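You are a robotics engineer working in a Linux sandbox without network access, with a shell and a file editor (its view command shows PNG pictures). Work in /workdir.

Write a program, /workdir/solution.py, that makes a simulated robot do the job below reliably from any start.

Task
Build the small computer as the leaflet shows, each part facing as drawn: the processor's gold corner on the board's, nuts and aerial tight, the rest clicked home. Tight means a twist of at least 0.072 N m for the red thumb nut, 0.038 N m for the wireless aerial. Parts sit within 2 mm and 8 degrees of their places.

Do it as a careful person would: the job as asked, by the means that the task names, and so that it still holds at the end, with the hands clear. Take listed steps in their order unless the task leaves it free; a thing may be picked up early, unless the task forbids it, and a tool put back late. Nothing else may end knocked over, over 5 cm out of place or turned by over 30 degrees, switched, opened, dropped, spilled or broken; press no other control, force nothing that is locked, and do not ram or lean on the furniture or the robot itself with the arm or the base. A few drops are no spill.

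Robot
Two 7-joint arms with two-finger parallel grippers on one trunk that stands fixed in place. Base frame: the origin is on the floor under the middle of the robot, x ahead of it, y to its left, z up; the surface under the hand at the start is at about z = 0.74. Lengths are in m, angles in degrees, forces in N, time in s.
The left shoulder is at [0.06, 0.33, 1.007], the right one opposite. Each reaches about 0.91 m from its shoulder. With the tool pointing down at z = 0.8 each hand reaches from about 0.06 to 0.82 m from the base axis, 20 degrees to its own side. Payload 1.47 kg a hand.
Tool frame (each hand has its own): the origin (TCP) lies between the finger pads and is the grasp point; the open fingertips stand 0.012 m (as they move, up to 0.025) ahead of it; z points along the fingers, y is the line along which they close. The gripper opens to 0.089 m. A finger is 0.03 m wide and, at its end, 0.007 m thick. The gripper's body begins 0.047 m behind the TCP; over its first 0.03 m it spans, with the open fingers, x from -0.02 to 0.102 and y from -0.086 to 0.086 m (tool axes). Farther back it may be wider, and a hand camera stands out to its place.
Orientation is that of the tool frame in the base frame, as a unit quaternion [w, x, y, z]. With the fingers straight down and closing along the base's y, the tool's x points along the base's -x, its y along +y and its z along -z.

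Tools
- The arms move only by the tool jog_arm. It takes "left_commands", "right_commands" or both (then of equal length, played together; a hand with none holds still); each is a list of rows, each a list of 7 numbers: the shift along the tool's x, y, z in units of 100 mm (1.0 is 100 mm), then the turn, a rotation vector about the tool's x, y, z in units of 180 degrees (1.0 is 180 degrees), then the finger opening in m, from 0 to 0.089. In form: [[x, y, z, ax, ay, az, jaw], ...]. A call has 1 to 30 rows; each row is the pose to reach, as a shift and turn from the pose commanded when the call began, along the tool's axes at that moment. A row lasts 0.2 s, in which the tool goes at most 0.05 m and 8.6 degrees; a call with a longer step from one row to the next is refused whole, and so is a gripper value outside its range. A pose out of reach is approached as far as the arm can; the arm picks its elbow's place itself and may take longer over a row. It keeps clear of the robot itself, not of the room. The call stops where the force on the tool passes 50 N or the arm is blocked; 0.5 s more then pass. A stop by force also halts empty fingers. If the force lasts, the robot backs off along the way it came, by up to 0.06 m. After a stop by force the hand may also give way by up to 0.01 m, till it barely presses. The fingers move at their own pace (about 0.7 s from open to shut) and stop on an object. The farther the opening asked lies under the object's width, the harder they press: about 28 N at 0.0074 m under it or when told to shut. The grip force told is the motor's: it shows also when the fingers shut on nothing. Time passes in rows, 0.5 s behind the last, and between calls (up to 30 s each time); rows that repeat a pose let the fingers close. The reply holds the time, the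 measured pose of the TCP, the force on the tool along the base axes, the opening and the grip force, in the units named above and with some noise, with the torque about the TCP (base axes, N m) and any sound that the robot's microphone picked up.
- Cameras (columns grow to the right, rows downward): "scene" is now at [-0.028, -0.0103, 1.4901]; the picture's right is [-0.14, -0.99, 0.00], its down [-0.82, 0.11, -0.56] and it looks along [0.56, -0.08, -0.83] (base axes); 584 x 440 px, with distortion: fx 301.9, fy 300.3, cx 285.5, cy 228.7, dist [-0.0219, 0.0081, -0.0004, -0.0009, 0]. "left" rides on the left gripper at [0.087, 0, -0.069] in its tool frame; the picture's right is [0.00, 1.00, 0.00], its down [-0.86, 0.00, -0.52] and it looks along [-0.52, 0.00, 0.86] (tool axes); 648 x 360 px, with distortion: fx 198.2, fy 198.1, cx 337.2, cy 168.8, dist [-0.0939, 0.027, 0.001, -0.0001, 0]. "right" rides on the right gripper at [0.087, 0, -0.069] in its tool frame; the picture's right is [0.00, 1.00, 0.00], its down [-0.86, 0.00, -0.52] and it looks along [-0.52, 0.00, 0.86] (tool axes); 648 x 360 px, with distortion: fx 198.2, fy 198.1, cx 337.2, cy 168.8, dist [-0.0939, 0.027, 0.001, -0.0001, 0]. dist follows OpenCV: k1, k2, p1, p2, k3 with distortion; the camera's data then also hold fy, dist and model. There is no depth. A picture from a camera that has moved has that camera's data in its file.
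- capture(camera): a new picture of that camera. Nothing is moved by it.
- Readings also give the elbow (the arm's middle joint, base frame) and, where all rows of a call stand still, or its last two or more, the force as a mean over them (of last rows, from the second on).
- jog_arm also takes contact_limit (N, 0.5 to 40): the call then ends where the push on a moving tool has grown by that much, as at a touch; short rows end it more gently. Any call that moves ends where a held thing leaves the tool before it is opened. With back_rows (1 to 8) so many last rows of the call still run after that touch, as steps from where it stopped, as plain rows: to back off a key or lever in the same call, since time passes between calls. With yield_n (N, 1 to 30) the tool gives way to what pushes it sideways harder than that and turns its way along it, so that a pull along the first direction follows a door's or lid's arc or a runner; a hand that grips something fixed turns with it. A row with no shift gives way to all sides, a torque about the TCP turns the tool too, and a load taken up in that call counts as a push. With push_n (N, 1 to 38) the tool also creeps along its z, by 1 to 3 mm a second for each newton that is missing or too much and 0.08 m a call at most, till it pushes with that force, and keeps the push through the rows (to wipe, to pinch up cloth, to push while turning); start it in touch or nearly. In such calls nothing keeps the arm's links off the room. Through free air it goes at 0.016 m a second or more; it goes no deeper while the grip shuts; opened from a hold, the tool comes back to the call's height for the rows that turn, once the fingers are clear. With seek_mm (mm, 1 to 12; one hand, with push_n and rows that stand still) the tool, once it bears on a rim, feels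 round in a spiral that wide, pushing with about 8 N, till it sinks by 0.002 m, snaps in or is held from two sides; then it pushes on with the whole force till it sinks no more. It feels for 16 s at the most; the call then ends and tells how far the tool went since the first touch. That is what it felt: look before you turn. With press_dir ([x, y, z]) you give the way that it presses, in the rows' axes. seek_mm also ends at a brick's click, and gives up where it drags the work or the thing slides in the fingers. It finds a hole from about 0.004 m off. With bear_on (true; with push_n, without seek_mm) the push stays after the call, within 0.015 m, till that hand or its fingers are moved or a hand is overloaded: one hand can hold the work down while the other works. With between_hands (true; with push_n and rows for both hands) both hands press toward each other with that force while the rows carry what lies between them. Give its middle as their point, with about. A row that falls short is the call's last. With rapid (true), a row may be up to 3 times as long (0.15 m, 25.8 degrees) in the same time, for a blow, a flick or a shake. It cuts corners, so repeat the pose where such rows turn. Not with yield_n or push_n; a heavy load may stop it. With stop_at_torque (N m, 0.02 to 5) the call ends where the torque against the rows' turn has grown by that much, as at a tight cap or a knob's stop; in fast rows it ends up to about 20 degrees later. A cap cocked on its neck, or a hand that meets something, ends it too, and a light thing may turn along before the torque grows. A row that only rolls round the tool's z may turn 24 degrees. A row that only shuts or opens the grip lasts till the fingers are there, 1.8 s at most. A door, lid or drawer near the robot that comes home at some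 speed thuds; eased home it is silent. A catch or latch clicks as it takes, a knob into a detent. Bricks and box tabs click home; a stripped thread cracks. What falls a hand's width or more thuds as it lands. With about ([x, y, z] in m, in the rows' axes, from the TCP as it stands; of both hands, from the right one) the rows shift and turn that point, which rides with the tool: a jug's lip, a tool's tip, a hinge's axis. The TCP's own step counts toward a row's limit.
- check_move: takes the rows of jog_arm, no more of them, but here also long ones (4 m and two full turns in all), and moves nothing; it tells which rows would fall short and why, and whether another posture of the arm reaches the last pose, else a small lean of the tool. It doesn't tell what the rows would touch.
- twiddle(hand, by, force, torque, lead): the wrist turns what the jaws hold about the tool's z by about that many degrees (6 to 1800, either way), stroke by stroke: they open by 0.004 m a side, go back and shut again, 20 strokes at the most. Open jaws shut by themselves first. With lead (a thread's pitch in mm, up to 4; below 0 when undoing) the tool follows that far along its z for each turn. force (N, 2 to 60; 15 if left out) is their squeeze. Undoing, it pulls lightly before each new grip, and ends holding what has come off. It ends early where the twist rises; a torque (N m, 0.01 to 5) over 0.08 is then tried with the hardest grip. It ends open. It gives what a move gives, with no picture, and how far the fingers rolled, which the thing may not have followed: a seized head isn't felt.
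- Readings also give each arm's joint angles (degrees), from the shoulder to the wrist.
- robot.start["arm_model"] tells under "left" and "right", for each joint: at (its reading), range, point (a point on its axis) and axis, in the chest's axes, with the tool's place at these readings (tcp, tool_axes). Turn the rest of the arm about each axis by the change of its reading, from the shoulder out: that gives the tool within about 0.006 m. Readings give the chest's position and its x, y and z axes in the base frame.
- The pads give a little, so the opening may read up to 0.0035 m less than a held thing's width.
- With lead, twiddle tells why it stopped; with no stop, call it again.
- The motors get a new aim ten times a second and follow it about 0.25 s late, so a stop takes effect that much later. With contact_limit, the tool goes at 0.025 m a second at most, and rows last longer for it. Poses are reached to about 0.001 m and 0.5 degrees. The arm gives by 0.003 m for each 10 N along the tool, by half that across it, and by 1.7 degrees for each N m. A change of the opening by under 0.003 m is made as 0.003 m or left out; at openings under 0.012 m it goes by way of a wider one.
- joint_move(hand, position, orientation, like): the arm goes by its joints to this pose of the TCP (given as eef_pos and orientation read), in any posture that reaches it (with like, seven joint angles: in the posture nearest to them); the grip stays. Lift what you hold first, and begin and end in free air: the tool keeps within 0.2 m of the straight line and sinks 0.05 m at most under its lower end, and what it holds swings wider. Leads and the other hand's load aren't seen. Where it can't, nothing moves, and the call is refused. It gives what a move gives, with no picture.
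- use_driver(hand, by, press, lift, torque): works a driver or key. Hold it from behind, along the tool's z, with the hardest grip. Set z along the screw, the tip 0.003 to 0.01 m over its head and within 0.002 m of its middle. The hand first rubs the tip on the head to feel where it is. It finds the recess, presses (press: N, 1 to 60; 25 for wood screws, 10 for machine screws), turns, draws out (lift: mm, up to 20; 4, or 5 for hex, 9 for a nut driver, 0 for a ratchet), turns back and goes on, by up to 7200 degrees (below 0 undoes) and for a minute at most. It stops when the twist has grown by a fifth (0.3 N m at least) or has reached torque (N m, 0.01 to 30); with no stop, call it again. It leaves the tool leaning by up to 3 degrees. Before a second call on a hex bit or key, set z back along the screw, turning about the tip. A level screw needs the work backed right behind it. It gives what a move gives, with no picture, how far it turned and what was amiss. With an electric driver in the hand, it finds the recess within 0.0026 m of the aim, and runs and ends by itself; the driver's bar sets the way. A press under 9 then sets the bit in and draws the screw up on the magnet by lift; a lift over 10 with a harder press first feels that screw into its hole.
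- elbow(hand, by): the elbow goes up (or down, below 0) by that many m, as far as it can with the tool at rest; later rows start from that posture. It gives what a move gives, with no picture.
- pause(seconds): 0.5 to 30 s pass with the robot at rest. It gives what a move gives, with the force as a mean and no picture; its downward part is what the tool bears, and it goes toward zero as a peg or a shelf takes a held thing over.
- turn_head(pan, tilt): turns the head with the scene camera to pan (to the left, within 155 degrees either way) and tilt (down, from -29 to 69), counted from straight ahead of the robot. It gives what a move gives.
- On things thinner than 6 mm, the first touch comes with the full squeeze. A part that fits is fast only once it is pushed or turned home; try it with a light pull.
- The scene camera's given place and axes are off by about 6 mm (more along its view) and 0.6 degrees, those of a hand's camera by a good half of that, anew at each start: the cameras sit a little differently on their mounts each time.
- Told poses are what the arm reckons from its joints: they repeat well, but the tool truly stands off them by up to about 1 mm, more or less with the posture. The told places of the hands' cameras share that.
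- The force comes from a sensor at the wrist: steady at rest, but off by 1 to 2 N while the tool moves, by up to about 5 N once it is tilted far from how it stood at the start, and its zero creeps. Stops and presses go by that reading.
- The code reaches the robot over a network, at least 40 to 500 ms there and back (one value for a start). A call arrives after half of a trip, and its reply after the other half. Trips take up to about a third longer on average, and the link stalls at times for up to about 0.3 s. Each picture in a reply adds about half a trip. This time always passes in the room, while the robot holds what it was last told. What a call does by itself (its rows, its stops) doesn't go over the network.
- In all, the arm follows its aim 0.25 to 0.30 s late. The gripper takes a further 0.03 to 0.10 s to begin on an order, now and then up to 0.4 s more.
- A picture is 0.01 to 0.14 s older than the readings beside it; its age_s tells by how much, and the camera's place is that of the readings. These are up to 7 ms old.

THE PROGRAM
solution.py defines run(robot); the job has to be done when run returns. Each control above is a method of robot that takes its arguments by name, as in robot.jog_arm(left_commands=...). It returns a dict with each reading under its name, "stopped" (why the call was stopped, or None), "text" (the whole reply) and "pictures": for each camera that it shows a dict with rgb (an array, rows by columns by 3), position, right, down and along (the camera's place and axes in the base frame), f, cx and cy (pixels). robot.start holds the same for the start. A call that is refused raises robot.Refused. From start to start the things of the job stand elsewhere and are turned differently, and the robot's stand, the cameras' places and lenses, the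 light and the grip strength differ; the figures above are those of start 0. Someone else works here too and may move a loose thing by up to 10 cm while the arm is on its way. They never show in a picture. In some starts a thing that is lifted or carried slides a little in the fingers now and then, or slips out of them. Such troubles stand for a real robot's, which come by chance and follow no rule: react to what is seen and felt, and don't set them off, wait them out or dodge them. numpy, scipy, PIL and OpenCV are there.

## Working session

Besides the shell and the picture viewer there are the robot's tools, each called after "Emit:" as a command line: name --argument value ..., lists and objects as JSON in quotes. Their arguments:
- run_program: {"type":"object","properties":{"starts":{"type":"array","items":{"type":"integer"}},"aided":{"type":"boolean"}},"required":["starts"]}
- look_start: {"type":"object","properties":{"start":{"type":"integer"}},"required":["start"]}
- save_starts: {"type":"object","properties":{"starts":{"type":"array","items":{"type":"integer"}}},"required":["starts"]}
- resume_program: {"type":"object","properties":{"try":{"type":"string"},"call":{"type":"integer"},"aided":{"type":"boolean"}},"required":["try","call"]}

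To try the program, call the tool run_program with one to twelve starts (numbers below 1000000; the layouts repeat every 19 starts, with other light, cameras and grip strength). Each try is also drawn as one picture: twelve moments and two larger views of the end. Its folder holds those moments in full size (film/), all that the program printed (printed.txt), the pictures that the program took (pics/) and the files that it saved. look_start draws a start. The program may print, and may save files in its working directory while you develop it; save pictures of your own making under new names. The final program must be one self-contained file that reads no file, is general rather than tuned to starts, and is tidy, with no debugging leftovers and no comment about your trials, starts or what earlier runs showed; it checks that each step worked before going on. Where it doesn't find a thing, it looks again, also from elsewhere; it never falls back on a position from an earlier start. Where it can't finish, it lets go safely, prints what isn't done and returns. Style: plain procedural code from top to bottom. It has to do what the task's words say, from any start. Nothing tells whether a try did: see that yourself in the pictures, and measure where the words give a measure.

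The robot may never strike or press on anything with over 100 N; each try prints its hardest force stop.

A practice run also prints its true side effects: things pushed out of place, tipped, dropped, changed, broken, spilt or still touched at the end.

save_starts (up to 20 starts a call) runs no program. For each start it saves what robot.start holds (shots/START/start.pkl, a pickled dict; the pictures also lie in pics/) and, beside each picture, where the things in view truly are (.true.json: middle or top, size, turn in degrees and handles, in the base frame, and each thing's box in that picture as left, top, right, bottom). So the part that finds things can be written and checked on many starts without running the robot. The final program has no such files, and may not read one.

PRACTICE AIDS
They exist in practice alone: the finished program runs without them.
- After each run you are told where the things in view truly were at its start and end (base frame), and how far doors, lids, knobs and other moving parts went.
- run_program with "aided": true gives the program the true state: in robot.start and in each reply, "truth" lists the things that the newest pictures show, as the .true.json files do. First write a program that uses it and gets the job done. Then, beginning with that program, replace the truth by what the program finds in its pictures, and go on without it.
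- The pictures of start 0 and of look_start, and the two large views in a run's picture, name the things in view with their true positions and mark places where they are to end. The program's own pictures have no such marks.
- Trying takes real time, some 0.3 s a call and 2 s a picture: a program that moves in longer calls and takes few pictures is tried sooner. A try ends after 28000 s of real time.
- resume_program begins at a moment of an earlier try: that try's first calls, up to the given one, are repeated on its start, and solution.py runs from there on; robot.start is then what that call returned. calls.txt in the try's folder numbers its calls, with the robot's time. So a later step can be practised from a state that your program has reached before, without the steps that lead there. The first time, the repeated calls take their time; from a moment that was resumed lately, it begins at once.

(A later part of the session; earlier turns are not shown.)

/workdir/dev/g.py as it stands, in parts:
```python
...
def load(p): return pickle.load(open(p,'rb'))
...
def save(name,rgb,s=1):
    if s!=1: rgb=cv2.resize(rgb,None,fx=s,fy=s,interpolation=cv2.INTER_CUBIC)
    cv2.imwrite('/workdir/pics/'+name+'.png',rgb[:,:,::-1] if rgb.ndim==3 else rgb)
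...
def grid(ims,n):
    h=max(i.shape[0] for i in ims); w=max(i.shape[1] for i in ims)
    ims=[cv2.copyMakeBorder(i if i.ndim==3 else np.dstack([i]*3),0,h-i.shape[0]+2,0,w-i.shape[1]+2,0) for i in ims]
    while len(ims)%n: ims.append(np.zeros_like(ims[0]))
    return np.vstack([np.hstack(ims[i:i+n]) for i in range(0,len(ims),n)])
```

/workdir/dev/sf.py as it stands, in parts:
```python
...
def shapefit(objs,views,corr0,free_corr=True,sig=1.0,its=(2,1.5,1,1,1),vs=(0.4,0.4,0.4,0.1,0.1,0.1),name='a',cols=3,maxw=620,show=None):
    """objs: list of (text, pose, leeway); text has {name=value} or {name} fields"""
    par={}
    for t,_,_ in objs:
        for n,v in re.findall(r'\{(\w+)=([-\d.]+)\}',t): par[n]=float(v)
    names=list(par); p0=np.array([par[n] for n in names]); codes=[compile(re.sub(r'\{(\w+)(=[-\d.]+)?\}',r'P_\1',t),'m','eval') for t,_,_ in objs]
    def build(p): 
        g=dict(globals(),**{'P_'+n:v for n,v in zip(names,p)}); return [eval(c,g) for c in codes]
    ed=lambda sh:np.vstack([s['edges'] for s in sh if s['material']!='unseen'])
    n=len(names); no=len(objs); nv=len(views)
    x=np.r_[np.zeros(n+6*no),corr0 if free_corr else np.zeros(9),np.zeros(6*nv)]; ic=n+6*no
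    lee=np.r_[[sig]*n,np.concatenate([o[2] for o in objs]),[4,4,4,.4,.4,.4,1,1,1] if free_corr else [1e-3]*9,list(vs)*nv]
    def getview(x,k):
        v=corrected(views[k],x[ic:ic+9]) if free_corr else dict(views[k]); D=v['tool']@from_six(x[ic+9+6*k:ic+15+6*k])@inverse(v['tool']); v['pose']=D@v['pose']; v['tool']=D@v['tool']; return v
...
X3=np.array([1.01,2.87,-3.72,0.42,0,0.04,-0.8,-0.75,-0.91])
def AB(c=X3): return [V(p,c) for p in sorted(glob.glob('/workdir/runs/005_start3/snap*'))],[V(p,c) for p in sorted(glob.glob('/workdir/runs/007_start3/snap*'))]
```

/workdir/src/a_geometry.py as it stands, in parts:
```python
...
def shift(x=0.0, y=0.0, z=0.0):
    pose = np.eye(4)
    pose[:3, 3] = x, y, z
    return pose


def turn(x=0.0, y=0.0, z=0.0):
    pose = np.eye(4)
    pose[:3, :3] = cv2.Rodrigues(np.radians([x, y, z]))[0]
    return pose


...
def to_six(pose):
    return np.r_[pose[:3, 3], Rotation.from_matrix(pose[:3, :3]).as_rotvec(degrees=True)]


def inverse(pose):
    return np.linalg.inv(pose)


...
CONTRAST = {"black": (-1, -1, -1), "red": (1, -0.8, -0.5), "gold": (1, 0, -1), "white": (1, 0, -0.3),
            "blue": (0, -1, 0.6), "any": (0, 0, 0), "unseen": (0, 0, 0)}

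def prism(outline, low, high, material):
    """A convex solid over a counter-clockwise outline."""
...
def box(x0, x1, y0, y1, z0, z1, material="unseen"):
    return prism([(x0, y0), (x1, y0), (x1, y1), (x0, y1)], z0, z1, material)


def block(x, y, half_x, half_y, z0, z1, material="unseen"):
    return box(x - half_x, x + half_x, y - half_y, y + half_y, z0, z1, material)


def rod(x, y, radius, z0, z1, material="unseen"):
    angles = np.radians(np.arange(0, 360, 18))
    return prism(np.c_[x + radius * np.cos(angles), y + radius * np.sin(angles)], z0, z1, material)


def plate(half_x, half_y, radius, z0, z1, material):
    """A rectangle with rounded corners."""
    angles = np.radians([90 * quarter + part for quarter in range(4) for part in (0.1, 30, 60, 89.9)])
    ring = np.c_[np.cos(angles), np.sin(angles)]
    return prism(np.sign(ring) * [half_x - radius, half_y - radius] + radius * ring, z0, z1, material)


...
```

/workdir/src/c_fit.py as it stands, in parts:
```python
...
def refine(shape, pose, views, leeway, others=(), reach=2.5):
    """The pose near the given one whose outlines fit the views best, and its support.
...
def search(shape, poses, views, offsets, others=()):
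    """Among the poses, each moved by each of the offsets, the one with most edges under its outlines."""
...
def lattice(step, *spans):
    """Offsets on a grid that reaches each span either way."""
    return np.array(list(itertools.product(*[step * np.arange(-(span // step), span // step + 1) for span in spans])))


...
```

View /workdir/start0/pics/000_scene.png

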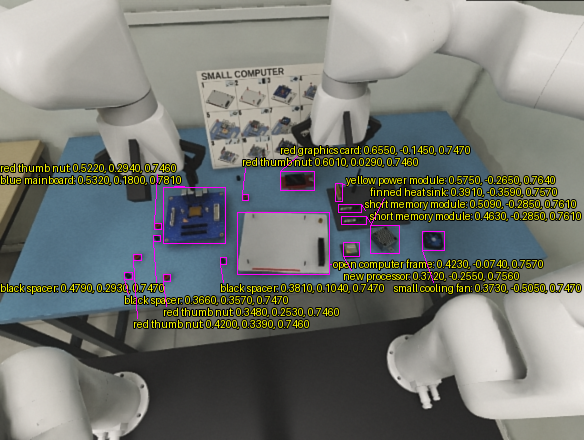

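```bash
cd /workdir; ls pics shots/3 shots/3/pics runs/007_start3 | head -150; cat shots/3/pics/000_scene.true.json | python3 -c "
import json,sys
d=json.load(sys.stdin)
for t in (d if isinstance(d,list) else d.get('things',d)): print(t)"
```

```text
pics:
a.png
b.png
c.png
leaf0.png
leaf1.png
leaf2.png
left.png
m0.png
m1.png
m2.png
m3.png
right.png

runs/007_start3:
calls.txt
film
film.png
pics
printed.txt
snap_000_cpu.pkl
snap_001_cpu.pkl
snap_002_cpu.pkl
snap_003_cpu.pkl
snap_004_cpu.pkl
snap_005_sink.pkl
snap_006_sink.pkl
snap_007_sink.pkl
snap_008_sink.pkl
snap_009_sink.pkl
snap_010_fan.pkl
snap_011_fan.pkl
snap_012_gpu.pkl
snap_013_gpu.pkl
snap_014_gpu.pkl
snap_015_gpu.pkl
snap_016_gpu.pkl
snap_017_nut.pkl
snap_018_nut.pkl
snap_019_nut.pkl
snap_020_nut.pkl
snap_021_stud.pkl
snap_022_stud.pkl
snap_023_stud.pkl
snap_024_stud.pkl
snap_025_ram.pkl
snap_026_ram.pkl
snap_027_ram.pkl
snap_028_ram.pkl
snap_029_post.pkl
snap_030_post.pkl
snap_031_power.pkl
snap_032_dock.pkl
snap_033_dock.pkl
snap_034_board.pkl
snap_035_board.pkl
snap_036_board.pkl
snap_037_board.pkl
snap_038_board.pkl
snap_039_board.pkl
snap_040_board.pkl
snap_041_board.pkl
snap_042_grip.pkl
snap_043_grip.pkl
snap_044_grip.pkl
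snap_045_grip.pkl
snap_046_grip.pkl
snap_047_grip.pkl
snap_048_jaw.pkl
snap_049_jaw.pkl
snap_050_jaw.pkl
snap_051_jaw.pkl
snap_052_jaw.pkl
snap_053_jaw.pkl
snap_054_jaw.pkl
solution.py

shots/3:
pics
start.pkl

shots/3/pics:
000_left.json
000_left.png
000_left.true.json
000_right.json
000_right.png
000_right.true.json
000_scene.json
000_scene.png
000_scene.true.json
{'name': 'open computer frame', 'centre': [0.397, -0.014, 0.757], 'size': [0.25, 0.2, 0.035], 'yaw': -90.0, 'tilt': 0, 'foot_top_z': [0.74, 0.775], 'box': [227, 188, 314, 251]}
{'name': 'blue mainboard', 'centre': [0.432, 0.23, 0.781], 'size': [0.17, 0.17, 0.032], 'yaw': -90.0, 'tilt': 0, 'foot_top_z': [0.765, 0.797], 'box': [157, 183, 216, 240]}
{'name': 'new processor', 'centre': [0.272, -0.205, 0.756], 'size': [0.038, 0.038, 0.005], 'yaw': -90.0, 'tilt': 0, 'foot_top_z': [0.754, 0.759], 'box': [331, 240, 346, 253]}
{'name': 'black spacer', 'centre': [0.561, 0.177, 0.747], 'size': [0.013, 0.013, 0.014], 'yaw': -7.0, 'tilt': 0, 'foot_top_z': [0.74, 0.754], 'box': [205, 178, 210, 184]}
{'name': 'black spacer', 'centre': [0.55, 0.265, 0.747], 'size': [0.013, 0.013, 0.014], 'yaw': -28.0, 'tilt': 0, 'foot_top_z': [0.74, 0.754]}
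{'name': 'black spacer', 'centre': [0.212, 0.322, 0.747], 'size': [0.013, 0.013, 0.014], 'yaw': -24.0, 'tilt': 0, 'foot_top_z': [0.74, 0.754], 'box': [148, 285, 155, 291]}
{'name': 'black spacer', 'centre': [0.359, 0.326, 0.747], 'size': [0.013, 0.013, 0.014], 'yaw': 170.0, 'tilt': 0, 'foot_top_z': [0.74, 0.754], 'box': [153, 236, 159, 242]}
{'name': 'red thumb nut', 'centre': [0.228, 0.139, 0.746], 'size': [0.016, 0.016, 0.013], 'yaw': 35.0, 'tilt': 0, 'foot_top_z': [0.74, 0.753], 'box': [216, 271, 223, 278]}
{'name': 'red thumb nut', 'centre': [0.536, 0.09, 0.746], 'size': [0.016, 0.016, 0.013], 'yaw': 162.0, 'tilt': 0, 'foot_top_z': [0.74, 0.753], 'box': [231, 182, 237, 188]}
{'name': 'red thumb nut', 'centre': [0.255, -0.001, 0.746], 'size': [0.016, 0.016, 0.013], 'yaw': 160.0, 'tilt': 0, 'foot_top_z': [0.74, 0.753], 'box': [266, 257, 272, 263]}
{'name': 'red thumb nut', 'centre': [0.197, 0.095, 0.746], 'size': [0.016, 0.016, 0.013], 'yaw': -98.0, 'tilt': 0, 'foot_top_z': [0.74, 0.753], 'box': [232, 280, 239, 287]}
{'name': 'short memory module', 'centre': [0.363, -0.235, 0.761], 'size': [0.068, 0.004, 0.03], 'yaw': -90.0, 'tilt': 0, 'foot_top_z': [0.746, 0.776], 'box': [331, 214, 355, 220]}
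{'name': 'short memory module', 'centre': [0.409, -0.235, 0.761], 'size': [0.068, 0.004, 0.03], 'yaw': -90.0, 'tilt': 0, 'foot_top_z': [0.746, 0.776], 'box': [329, 201, 351, 208]}
{'name': 'finned heat sink', 'centre': [0.26, -0.366, 0.757], 'size': [0.084, 0.054, 0.035], 'yaw': -69.0, 'tilt': 0, 'foot_top_z': [0.74, 0.775], 'box': [379, 231, 408, 257]}
{'name': 'small cooling fan', 'centre': [0.344, -0.505, 0.747], 'size': [0.05, 0.05, 0.015], 'yaw': 76.0, 'tilt': 0, 'foot_top_z': [0.74, 0.755], 'box': [417, 208, 437, 225]}
{'name': 'yellow power module', 'centre': [0.475, -0.215, 0.764], 'size': [0.01, 0.05, 0.04], 'yaw': -90.0, 'tilt': 0, 'foot_top_z': [0.744, 0.784], 'box': [326, 179, 333, 197]}
```

View /workdir/pics/leaf1.png

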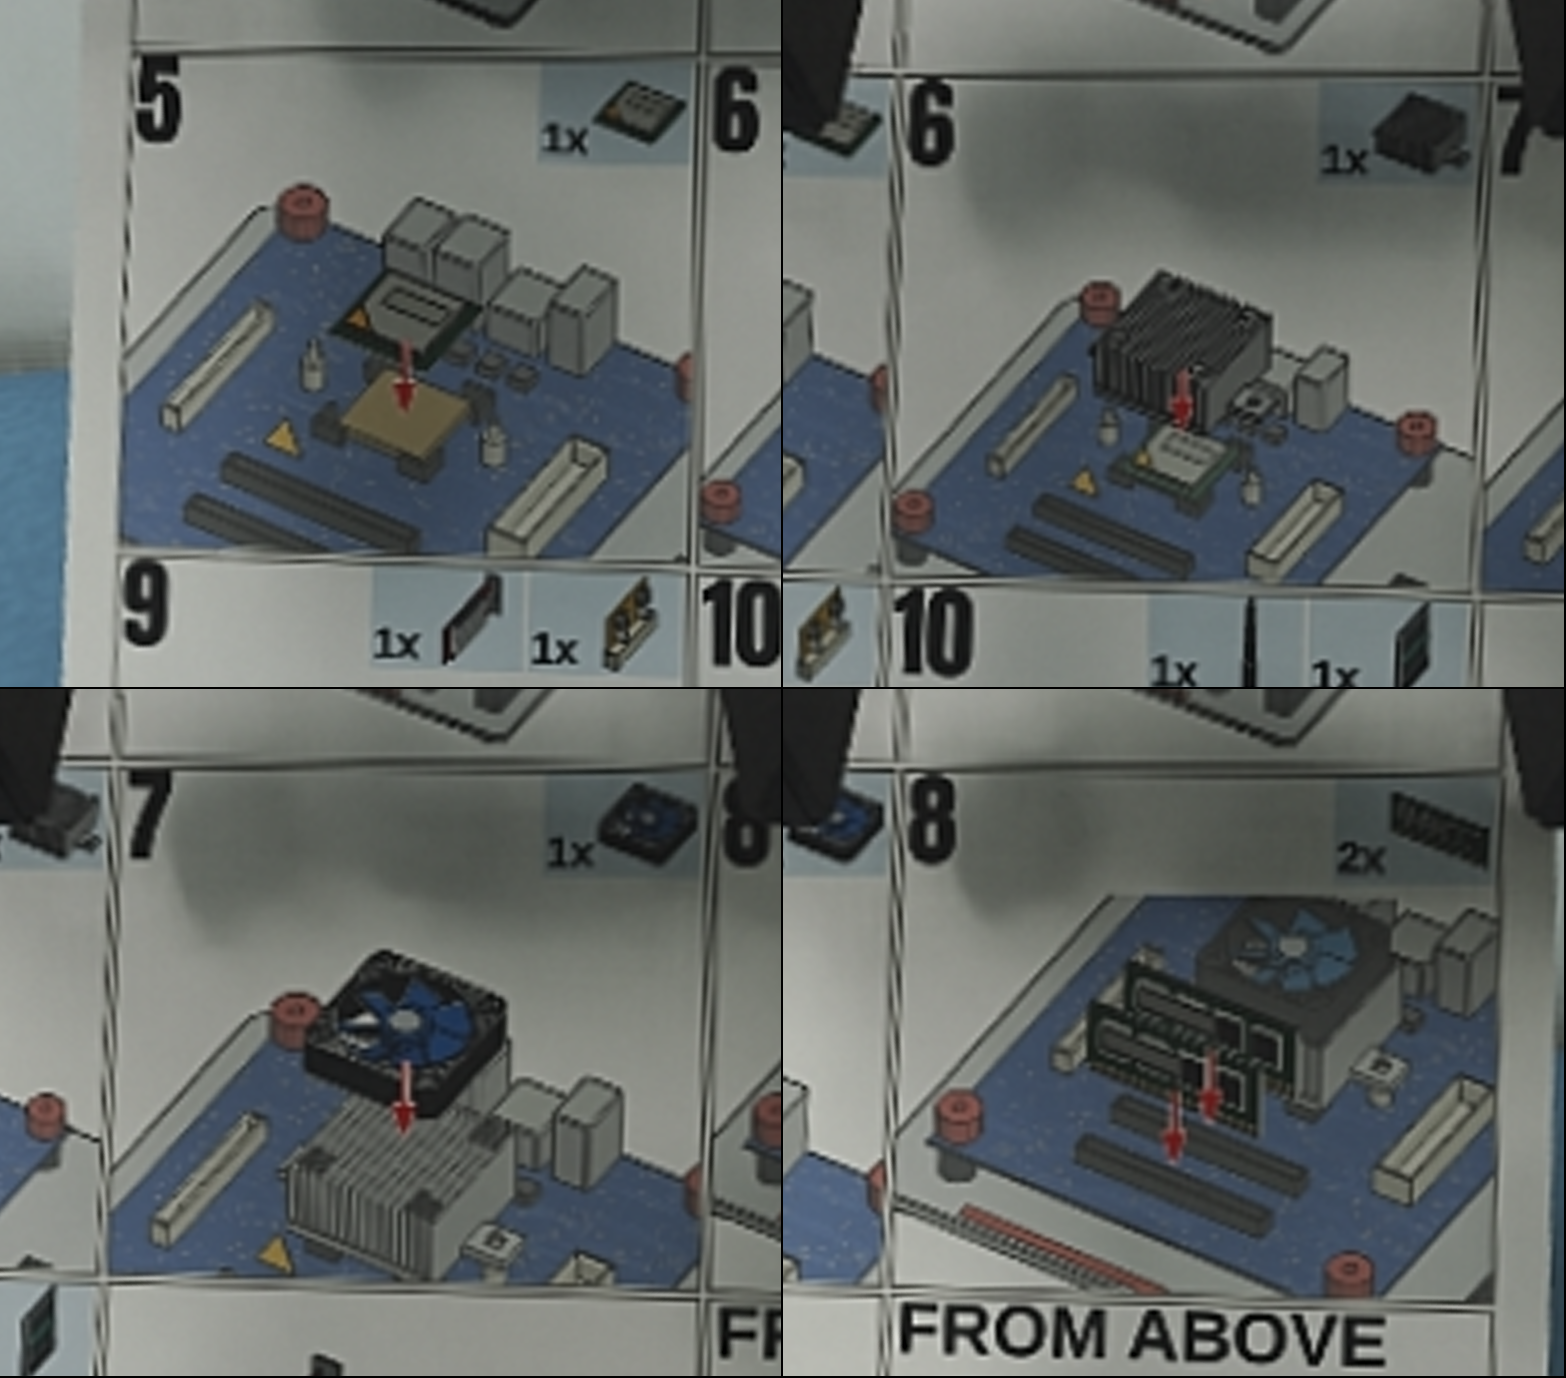

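```bash
cd /workdir/dev; cat > t1.py <<'E'
from sf import *
B=[load(p) for p in sorted(glob.glob('/workdir/runs/007_start3/snap*'))]
g=lambda d:(255*(d['rgb'][::-1,::-1]/255.)**0.7).astype(np.uint8)
save('a',grid([g(B[i]) for i in (0,6,13,18,26,30,43,46,51)],3))
E
python3 t1.py
```

```text
(no output)
```

View /workdir/pics/a.png

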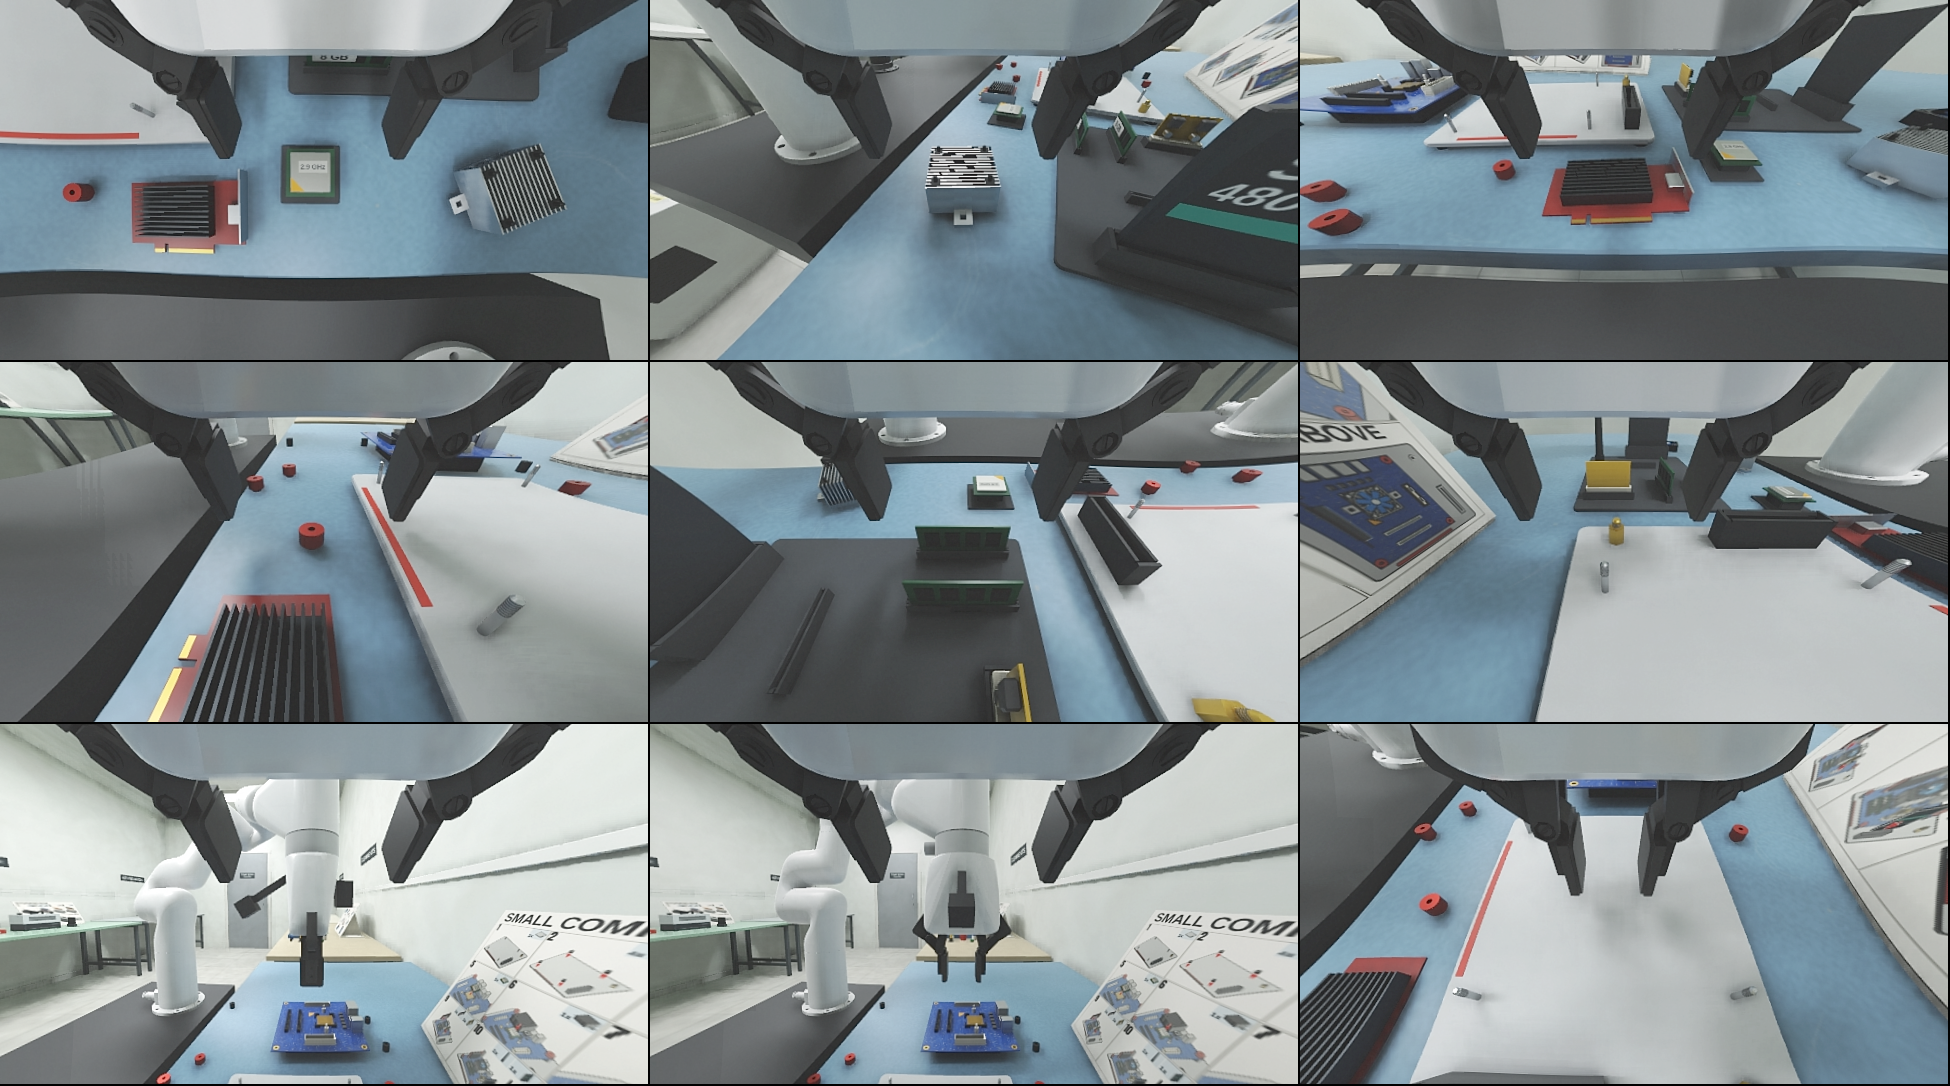

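```bash
cd /workdir/dev; sed -i 's/^X3=.*/X3=np.array([0.05,2.4,-3.88,0.25,0.24,-0.04,0.24,-0.73,-0.06])/' sf.py; cat > f2.py <<'E'
from sf import *
A,B=AB()
cpu='''[block(0,0,{ch=18.75},{ch},{c0=0.3},{c1=1.5},"any"),block(0,0,{lh=15.3},{lh},1.5,4.3),block(0,0,{lh},{lh},4.3,4.5,"white"),prism([(-{t0=14.5},-{t0}),(-{t1=3.5},-{t0}),(-{t0},-{t1})],4.5,4.6,"gold"),block({px=0},{py=0},{ph=25},{ph},{p0=-14},{p1=-11},"black")]'''
sink='''[block(0,0,{sx=27},{sy=27},0,{sh=30},"any"),*[block(s*{ex=34.5},0,{el=7.5},{ew=7},{e0=3},{e1=5},"any") for s in (-1,1)],*[block(s*35,0,{hw=2},{hw},{e1},{e1}+0.1,"black") for s in (-1,1)],*[block(x*{pg=20},y*{pg},{pw=3.7},{pw},{sh},{sh}+0.3,"black") for x in (-1,1) for y in (-1,1)],*[rod(x*{pg},y*{pg},1.6,{sh},{pz=35},"black") for x in (-1,1) for y in (-1,1)]]'''
fan='''[plate({fh=25},{fh},{fr=4},0,{fz=15},"black"),rod(0,0,{hr=6},{hz=14},{hz}+0.1,"white")]'''
nut='''[rod(0,0,{nr=8},{n0=3},13,"red"),rod(0,0,{nr2=5.5},0,{n0},"red"),rod(0,0,{nh=2.2},13,13.1,"black")]'''
gpu='''[box(-0.8,0.8,{g0=-49.5},{g1=56},{g2=8},{g3=61},"red"),box(-0.8,0.8,-{k=27.5},{k0=-18},0,{k2=3.5},"gold"),box(-0.8,0.8,{k1=-14},{k},0,{k2},"gold"),box(-0.8,0.8,-{k},{k},{k2},{g2}),
box(0.8,{cx=12},{cy0=-35},{cy1=29},{cz0=16},{cz1=57},"black"),box({bx0=-3},{bx1=15},{g1},{g1}+1,{bz0=12},{bz1=70},"any"),box(0.8,{ox=7},{oy=44},{g1},{oz0=26},{oz1=42},"any")]'''
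L=[3,3,2,.3,.3,2]
G=np.eye(4); G[:3,:3]=np.array([[0,0,1],[0,-1,0],[1,0,0]]).T
def ev(t): 
    par=dict(re.findall(r'\{(\w+)=([-\d.]+)\}',t)); return eval(re.sub(r'\{(\w+)(=[-\d.]+)?\}',lambda m:'('+par[m.group(1)]+')',t))
t=time.time()
Tg=search(ev(gpu),[shift(250,-95,743)@turn(z=a)@G@shift(z=-35) for a in range(-8,9,2)],B[12:14],lattice(1.0,12,12,0)); print(time.time()-t)
Tg,s=refine(ev(gpu),Tg,B[12:17],[3,3,3,3,3,3]); print(to_six(Tg),s,time.time()-t)
objs=[(cpu,shift(272,-205,754)@turn(z=-90),L),(sink,shift(260,-366,740)@turn(z=-69),L),(fan,shift(344,-505,740)@turn(z=76),L),(nut,shift(255,-1,740),L),(gpu,Tg,[3]*6)]
out=[]
for o,vs,sh in zip(objs,[B[0:5]+B[12:17],B[5:10]+B[0:3],B[10:12]+B[9:10]+B[7:9],B[17:21]+B[12:17],B[12:21]],[[0,1,2],[0,1,2],[0,1,2],[0,1,2],[0,1,2]]):
    shapefit([o],vs,X3,False,show=sh,maxw=400,vs=(.2,.2,.2,.05,.05,.05)); out.append(cv2.imread('/workdir/pics/a.png')[:,:,::-1])
save('a',grid(out,1))
E
python3 f2.py
```

```text
0.3636744022369385
[203.13 -94.28 741.68 127.3    2.77 126.87] 0.5394991501939334 0.4666922092437744
median miss 0.202 2362
ch=18.84(0.1) c0=0.88(0.1) c1=2.21(0.1) lh=15.33(0.0) t0=15.33(0.1) t1=3.46(0.2) px=0.08(0.1) py=0.06(0.1) ph=25.07(0.1) p0=-13.01(0.1) p1=-11.66(0.2)
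pose [ 271.53 -204.49  753.18    0.19   -0.01  -90.2 ] [-0.51 -0.47 -0.82  0.13  0.11 -0.2 ]
view sd [0.24 0.28 0.14 0.02 0.02 0.03]
median miss 0.306 2093
sx=25.84(0.1) sy=26.96(0.1) sh=29.01(0.2) ex=34.59(0.1) el=7.36(0.1) ew=7.06(0.1) e0=4.87(0.3) e1=5.07(0.2) hw=2.32(0.1) pg=19.99(0.1) pw=3.67(0.1) pz=33.20(0.2)
pose [ 259.02 -365.53  740.24    0.15    0.03  -68.67] [-0.79 -0.75  0.24  0.1   0.1   0.33]
view sd [0.2  0.18 0.16 0.02 0.01 0.02]
median miss 0.17 423
fh=25.05(0.1) fr=4.89(0.4) fz=14.45(0.3) hr=6.00(1.0) hz=14.00(1.0)
pose [ 343.21 -503.97  739.31   -0.     -0.08   76.24] [ 0.8   1.02 -0.69 -0.05 -0.05  0.24]
view sd [0.2  0.07 0.09 0.01 0.02 0.  ]
median miss 0.182 606
nr=8.06(0.1) n0=2.84(0.2) nr2=4.90(0.3) nh=2.13(0.1)
pose [254.89  -0.83 739.79   0.05  -0.02  -0.4 ] [-0.11  0.17 -0.21  0.05 -0.02 -0.4 ]
view sd [0.08 0.1  0.07 0.01 0.   0.01]
median miss 0.251 2932
g0=-50.03(0.2) g1=55.55(0.2) g2=7.92(0.1) g3=62.25(0.1) k=28.11(0.2) k0=-18.06(0.3) k2=3.83(0.2) k1=-13.90(0.3) cx=12.03(0.1) cy0=-35.88(0.2) cy1=29.66(0.2) cz0=16.90(0.1) cz1=56.82(0.1) bx0=-4.68(0.3) bx1=13.80(0.2) bz0=12.13(0.2) bz1=70.41(0.2) ox=7.43(0.2) oy=44.29(0.3) oz0=26.35(0.2) oz1=41.75(0.2)
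pose [202.64 -94.5  741.96 127.     3.07 126.92] [ 0.27  0.22 -0.49  0.01  0.15 -0.26]
view sd [0.22 0.26 0.17 0.03 0.02 0.02]
```

View /workdir/pics/a.png

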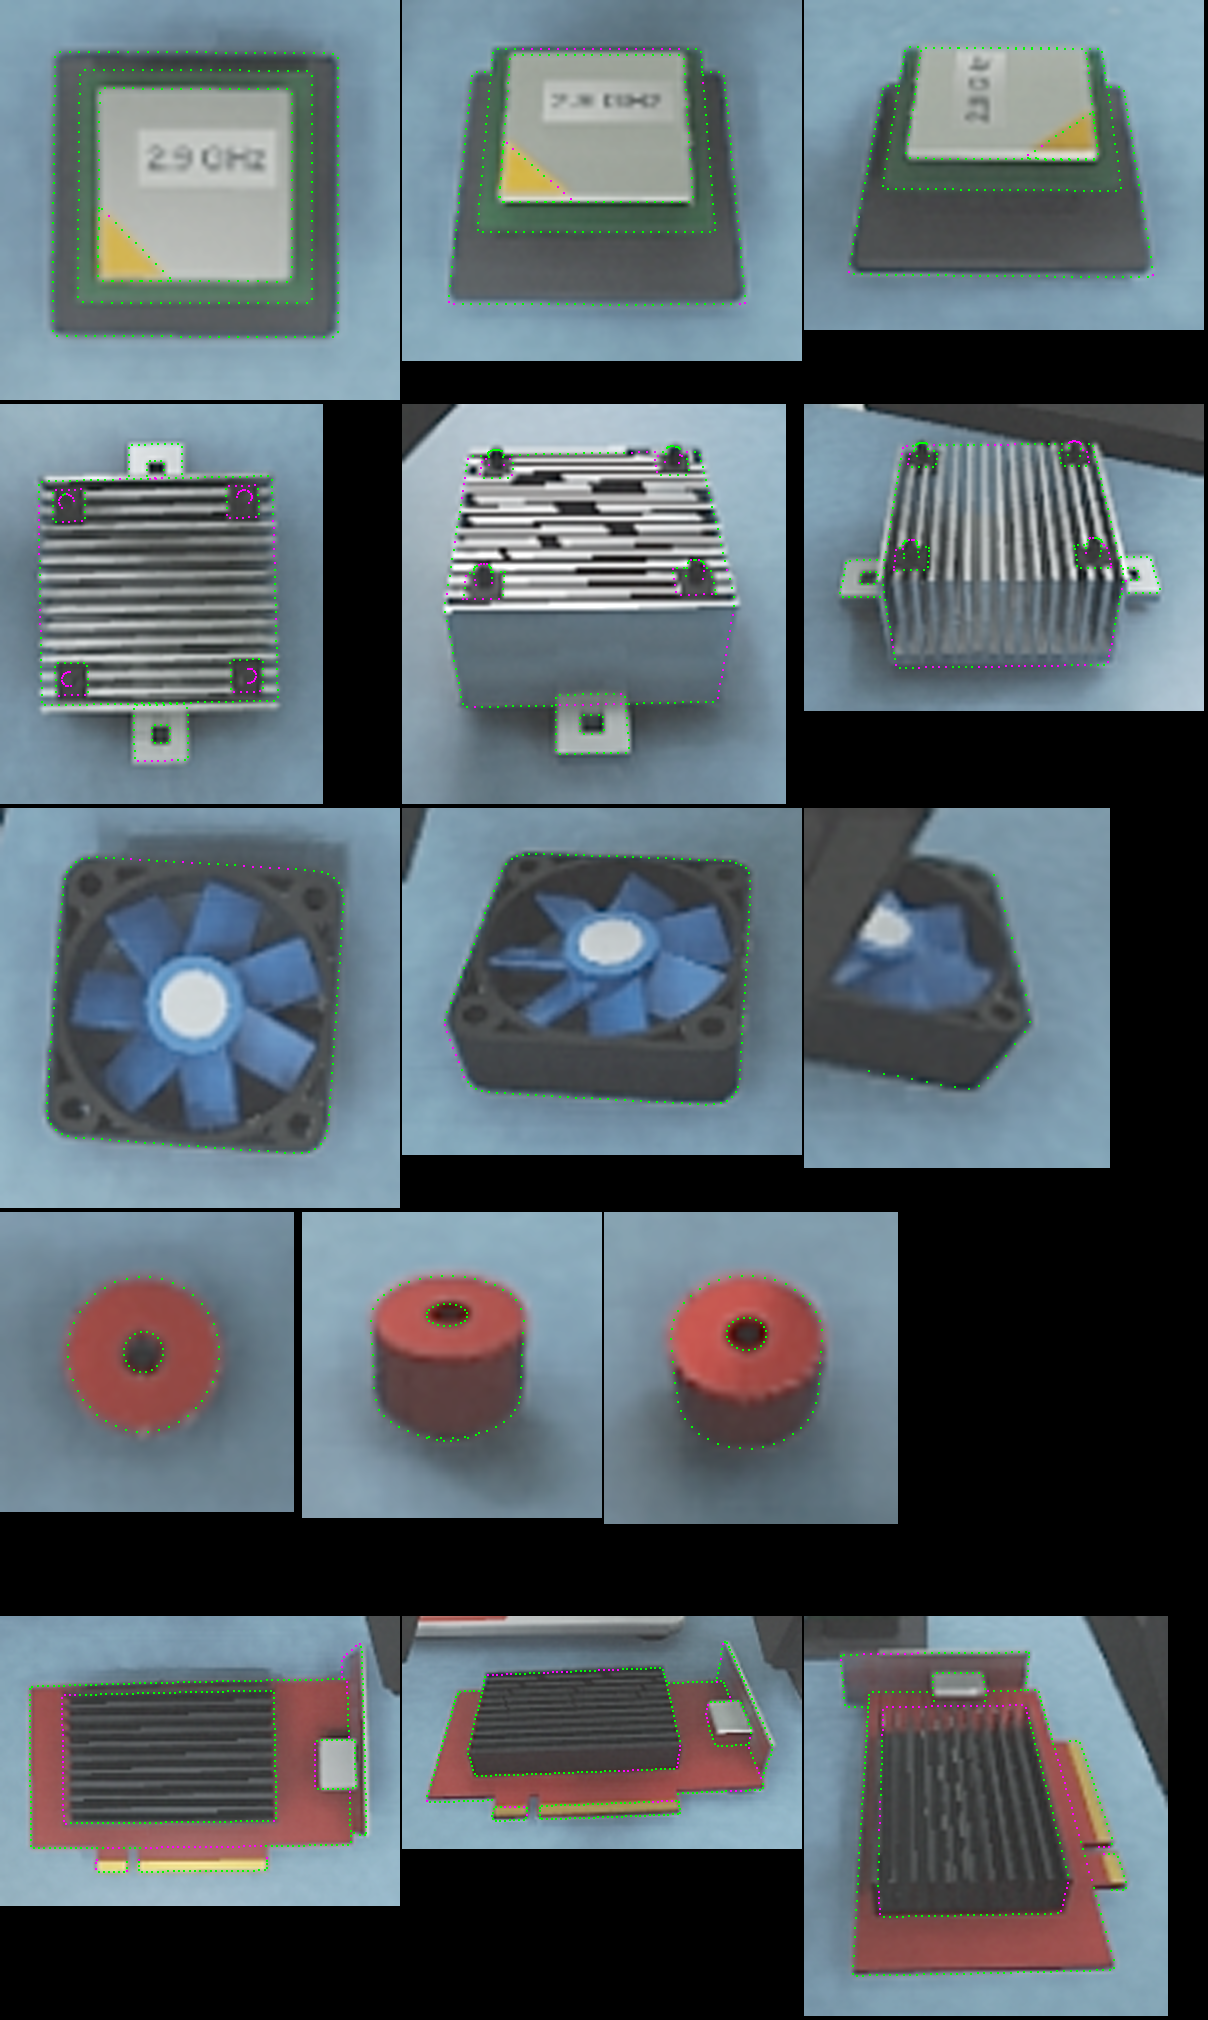

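```bash
cd /workdir/dev; cat > t1.py <<'E'
from sf import *
A,B=AB()
g=lambda d:(255*(d['image'][::-1,::-1]/255.)**0.55).astype(np.uint8)
save('a',grid([g(d) for d in A[18:23]+[B[25],B[27],B[28],B[31]]],3))
E
python3 t1.py
```

```text
(no output)
```

View /workdir/pics/a.png

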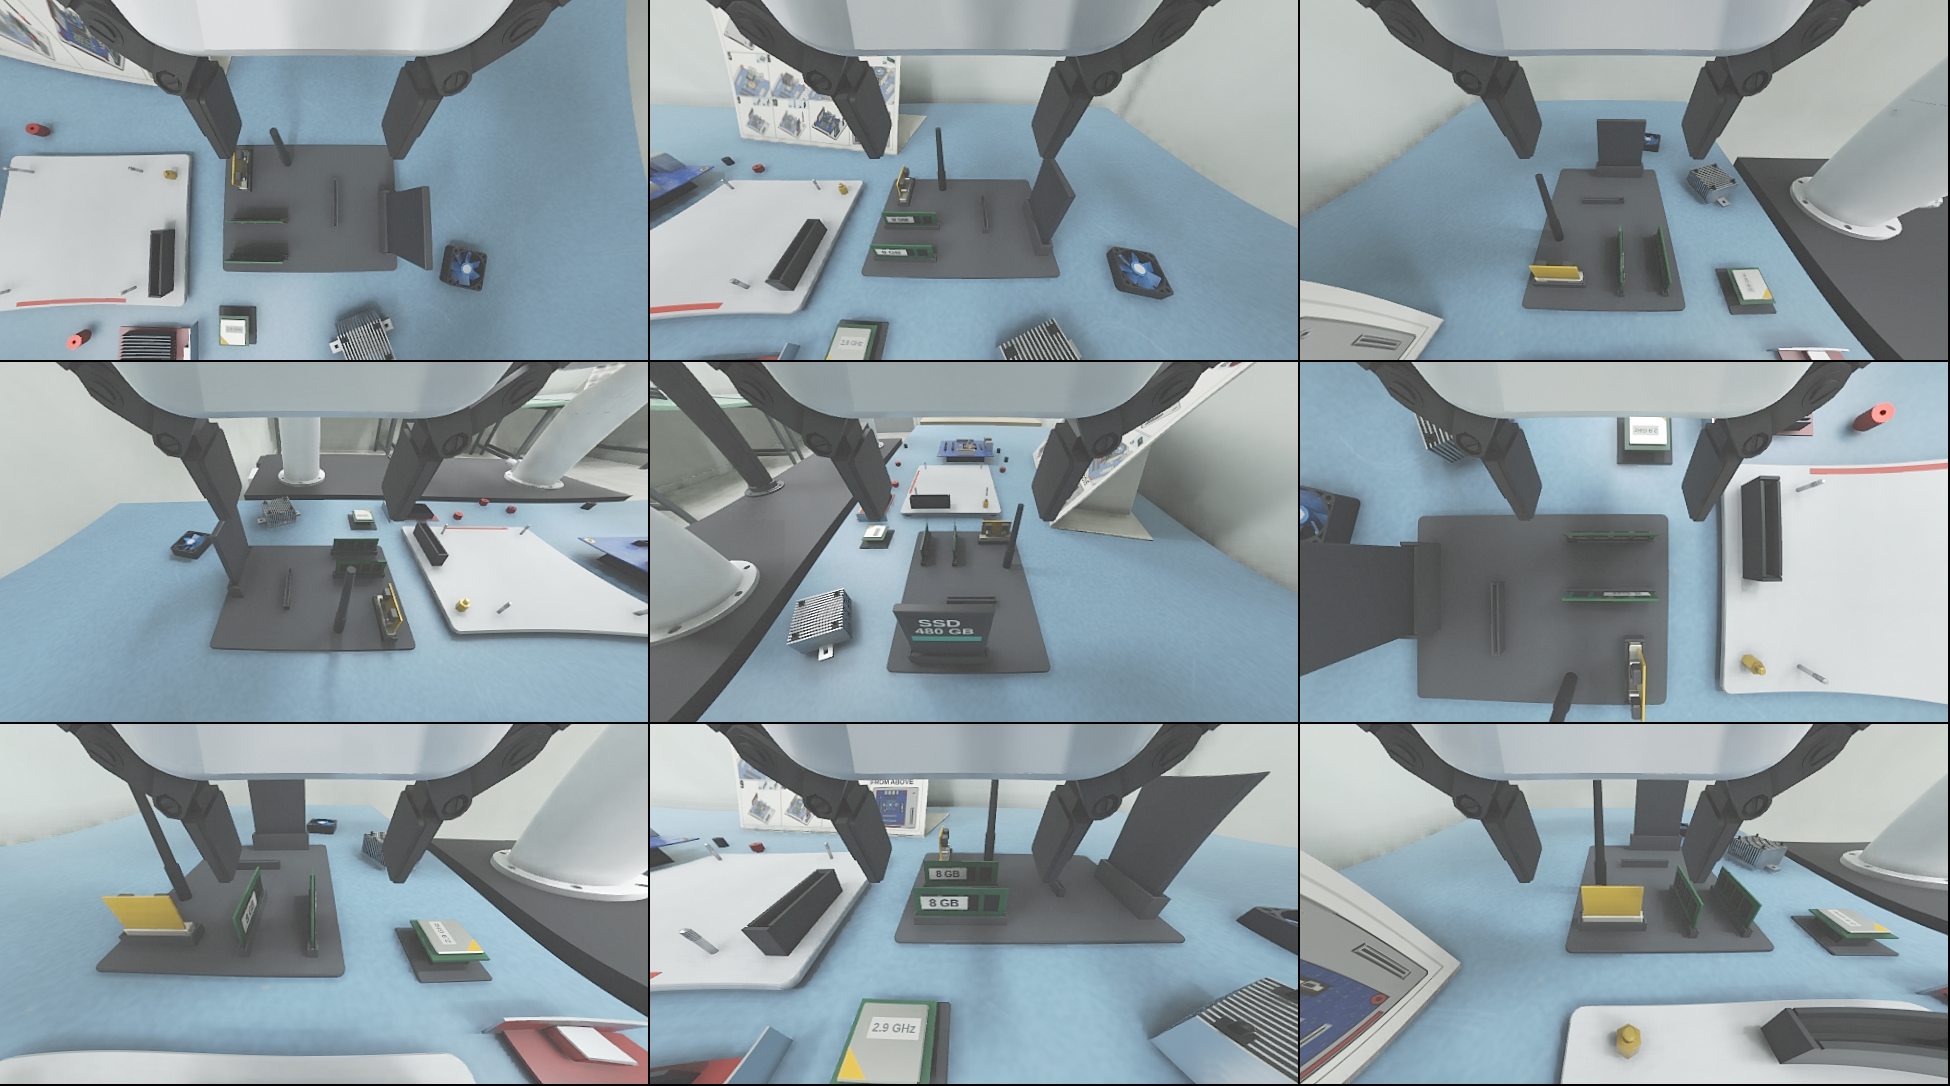

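```bash
cd /workdir/dev; sed -i 's/"blue": (0, -1, 0.6), /"blue": (0, -1, 0.6), "green": (-1, 1, 0), /' ../src/a_geometry.py; cat > f3.py <<'E'
from sf import *
A,B=AB()
H=shift(426,-300,744)@turn(z=-90)
mat='''[plate({mx=114},{my=84},{mr=6},{m0=-4},0,"black"),block({sx=96},{sy=-19},{sw=6.5},{sl=38},0,{sh=18},"any")]'''
ram='''[block(0,0,{rl=34},0.6,7,29.9,"green"),block(0,0,{rl},{rt=0.6},29.9,30,"green"),box({l0=-29},{l1=5.5},-2.1,-2.0,{l2=11},{l3=23},"white"),block(0,0,37,3.5,-2,7)]'''
pw='''[block(0,0,{pw=5},{pl=25},{p0=7},{p1=12},"white"),box({q0=-4},{q1=-2.4},-{ql=23},{ql},{p1},40,"gold"),box({q1},5,-20,20,{p1},36),block(0,0,8,28,0,7)]'''
ssd='''[block(0,0,{dw=3.5},{dl=35},18,{dh=100},"black"),box({dw},{dw}+0.1,-{tl=30},{tl},{t0=48},{t1=58},"green")]'''
aer='''[rod(0,0,{a0=5.5},12,{a1=33},"black"),rod(0,0,{a2=4},{a1},65,"black"),rod(0,0,{a3=3.4},65,{a4=100},"black")]'''
L=[2,2,1,.3,.3,1]
objs=[(mat,H,[2,2,.3,.2,.2,1]),(ram,shift(363,-235,746)@turn(z=-90),L),(ram,shift(409,-235,746)@turn(z=-90),L),(pw,shift(475,-215,744)@turn(z=-90),L),(ssd,H@shift(96,-19),[2,2,.1,1,1,1]),(aer,H@shift(-30,60),[2,2,.1,1,1,.1])]
c,P=shapefit(objs,A[18:23]+B[25:32]+B[1:10],X3,False,show=[1,2,4,6,7,8],maxw=640,vs=(.3,.3,.3,.07,.07,.07),sig=1.5)
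for T in P[1:]: print(to_six(inverse(P[0])@T))
E
python3 f3.py
```

```text
median miss 0.167 12233
mx=114.74(0.1) my=84.80(0.1) mr=5.95(0.3) m0=-3.01(0.2) sx=98.14(0.1) sy=-19.96(0.1) sw=7.70(0.1) sl=39.43(0.1) sh=22.17(0.3) rl=33.97(0.1) rt=0.93(0.0) l0=-28.97(0.1) l1=5.10(0.1) l2=12.62(0.1) l3=23.80(0.1) pw=4.13(0.1) pl=24.88(0.1) p0=7.12(0.2) p1=13.11(0.2) q0=-3.60(0.1) q1=-1.85(0.2) ql=22.95(0.1) dw=2.92(0.1) dl=34.77(0.1) dh=99.05(0.2) tl=28.49(0.3) t0=50.30(0.3) t1=59.46(0.3) a0=6.10(0.1) a1=33.43(0.3) a2=4.57(0.1) a3=3.90(0.1) a4=102.09(0.6)
pose [ 426.42 -299.68  742.92    0.02    0.19  -90.2 ] [-0.32  0.42 -1.08 -0.11  0.13 -0.2 ]
pose [ 362.52 -234.65  746.03   -0.01    0.21  -90.23] [-0.35 -0.48  0.03 -0.14  0.13 -0.23]
pose [ 408.42 -234.73  745.85   -0.26    0.37  -90.21] [-0.27 -0.58 -0.15 -0.4   0.07 -0.21]
pose [ 474.53 -214.89  743.59   -0.1     0.08  -90.29] [-0.11 -0.47 -0.41 -0.11 -0.01 -0.29]
pose [ 406.06 -397.53  744.01    0.15    0.34  -90.  ] [ 1.53 -0.94  0.01 -0.12  0.31 -0.  ]
pose [ 486.34 -269.87  744.      0.05    0.37  -90.  ] [-0.13  0.34 -0.   -0.2   0.27  0.  ]
view sd [0.37 0.38 0.26 0.05 0.04 0.05]
[-64.82 -64.13   2.84  -0.04  -0.    -0.03]
[-64.89 -18.22   2.74  -0.3   -0.06  -0.01]
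[-84.96  47.81   0.55  -0.01  -0.15  -0.09]
[ 97.92 -20.01   1.28  -0.01   0.18   0.2 ]
[-30.02  59.81   1.12  -0.1    0.14   0.2 ]
```

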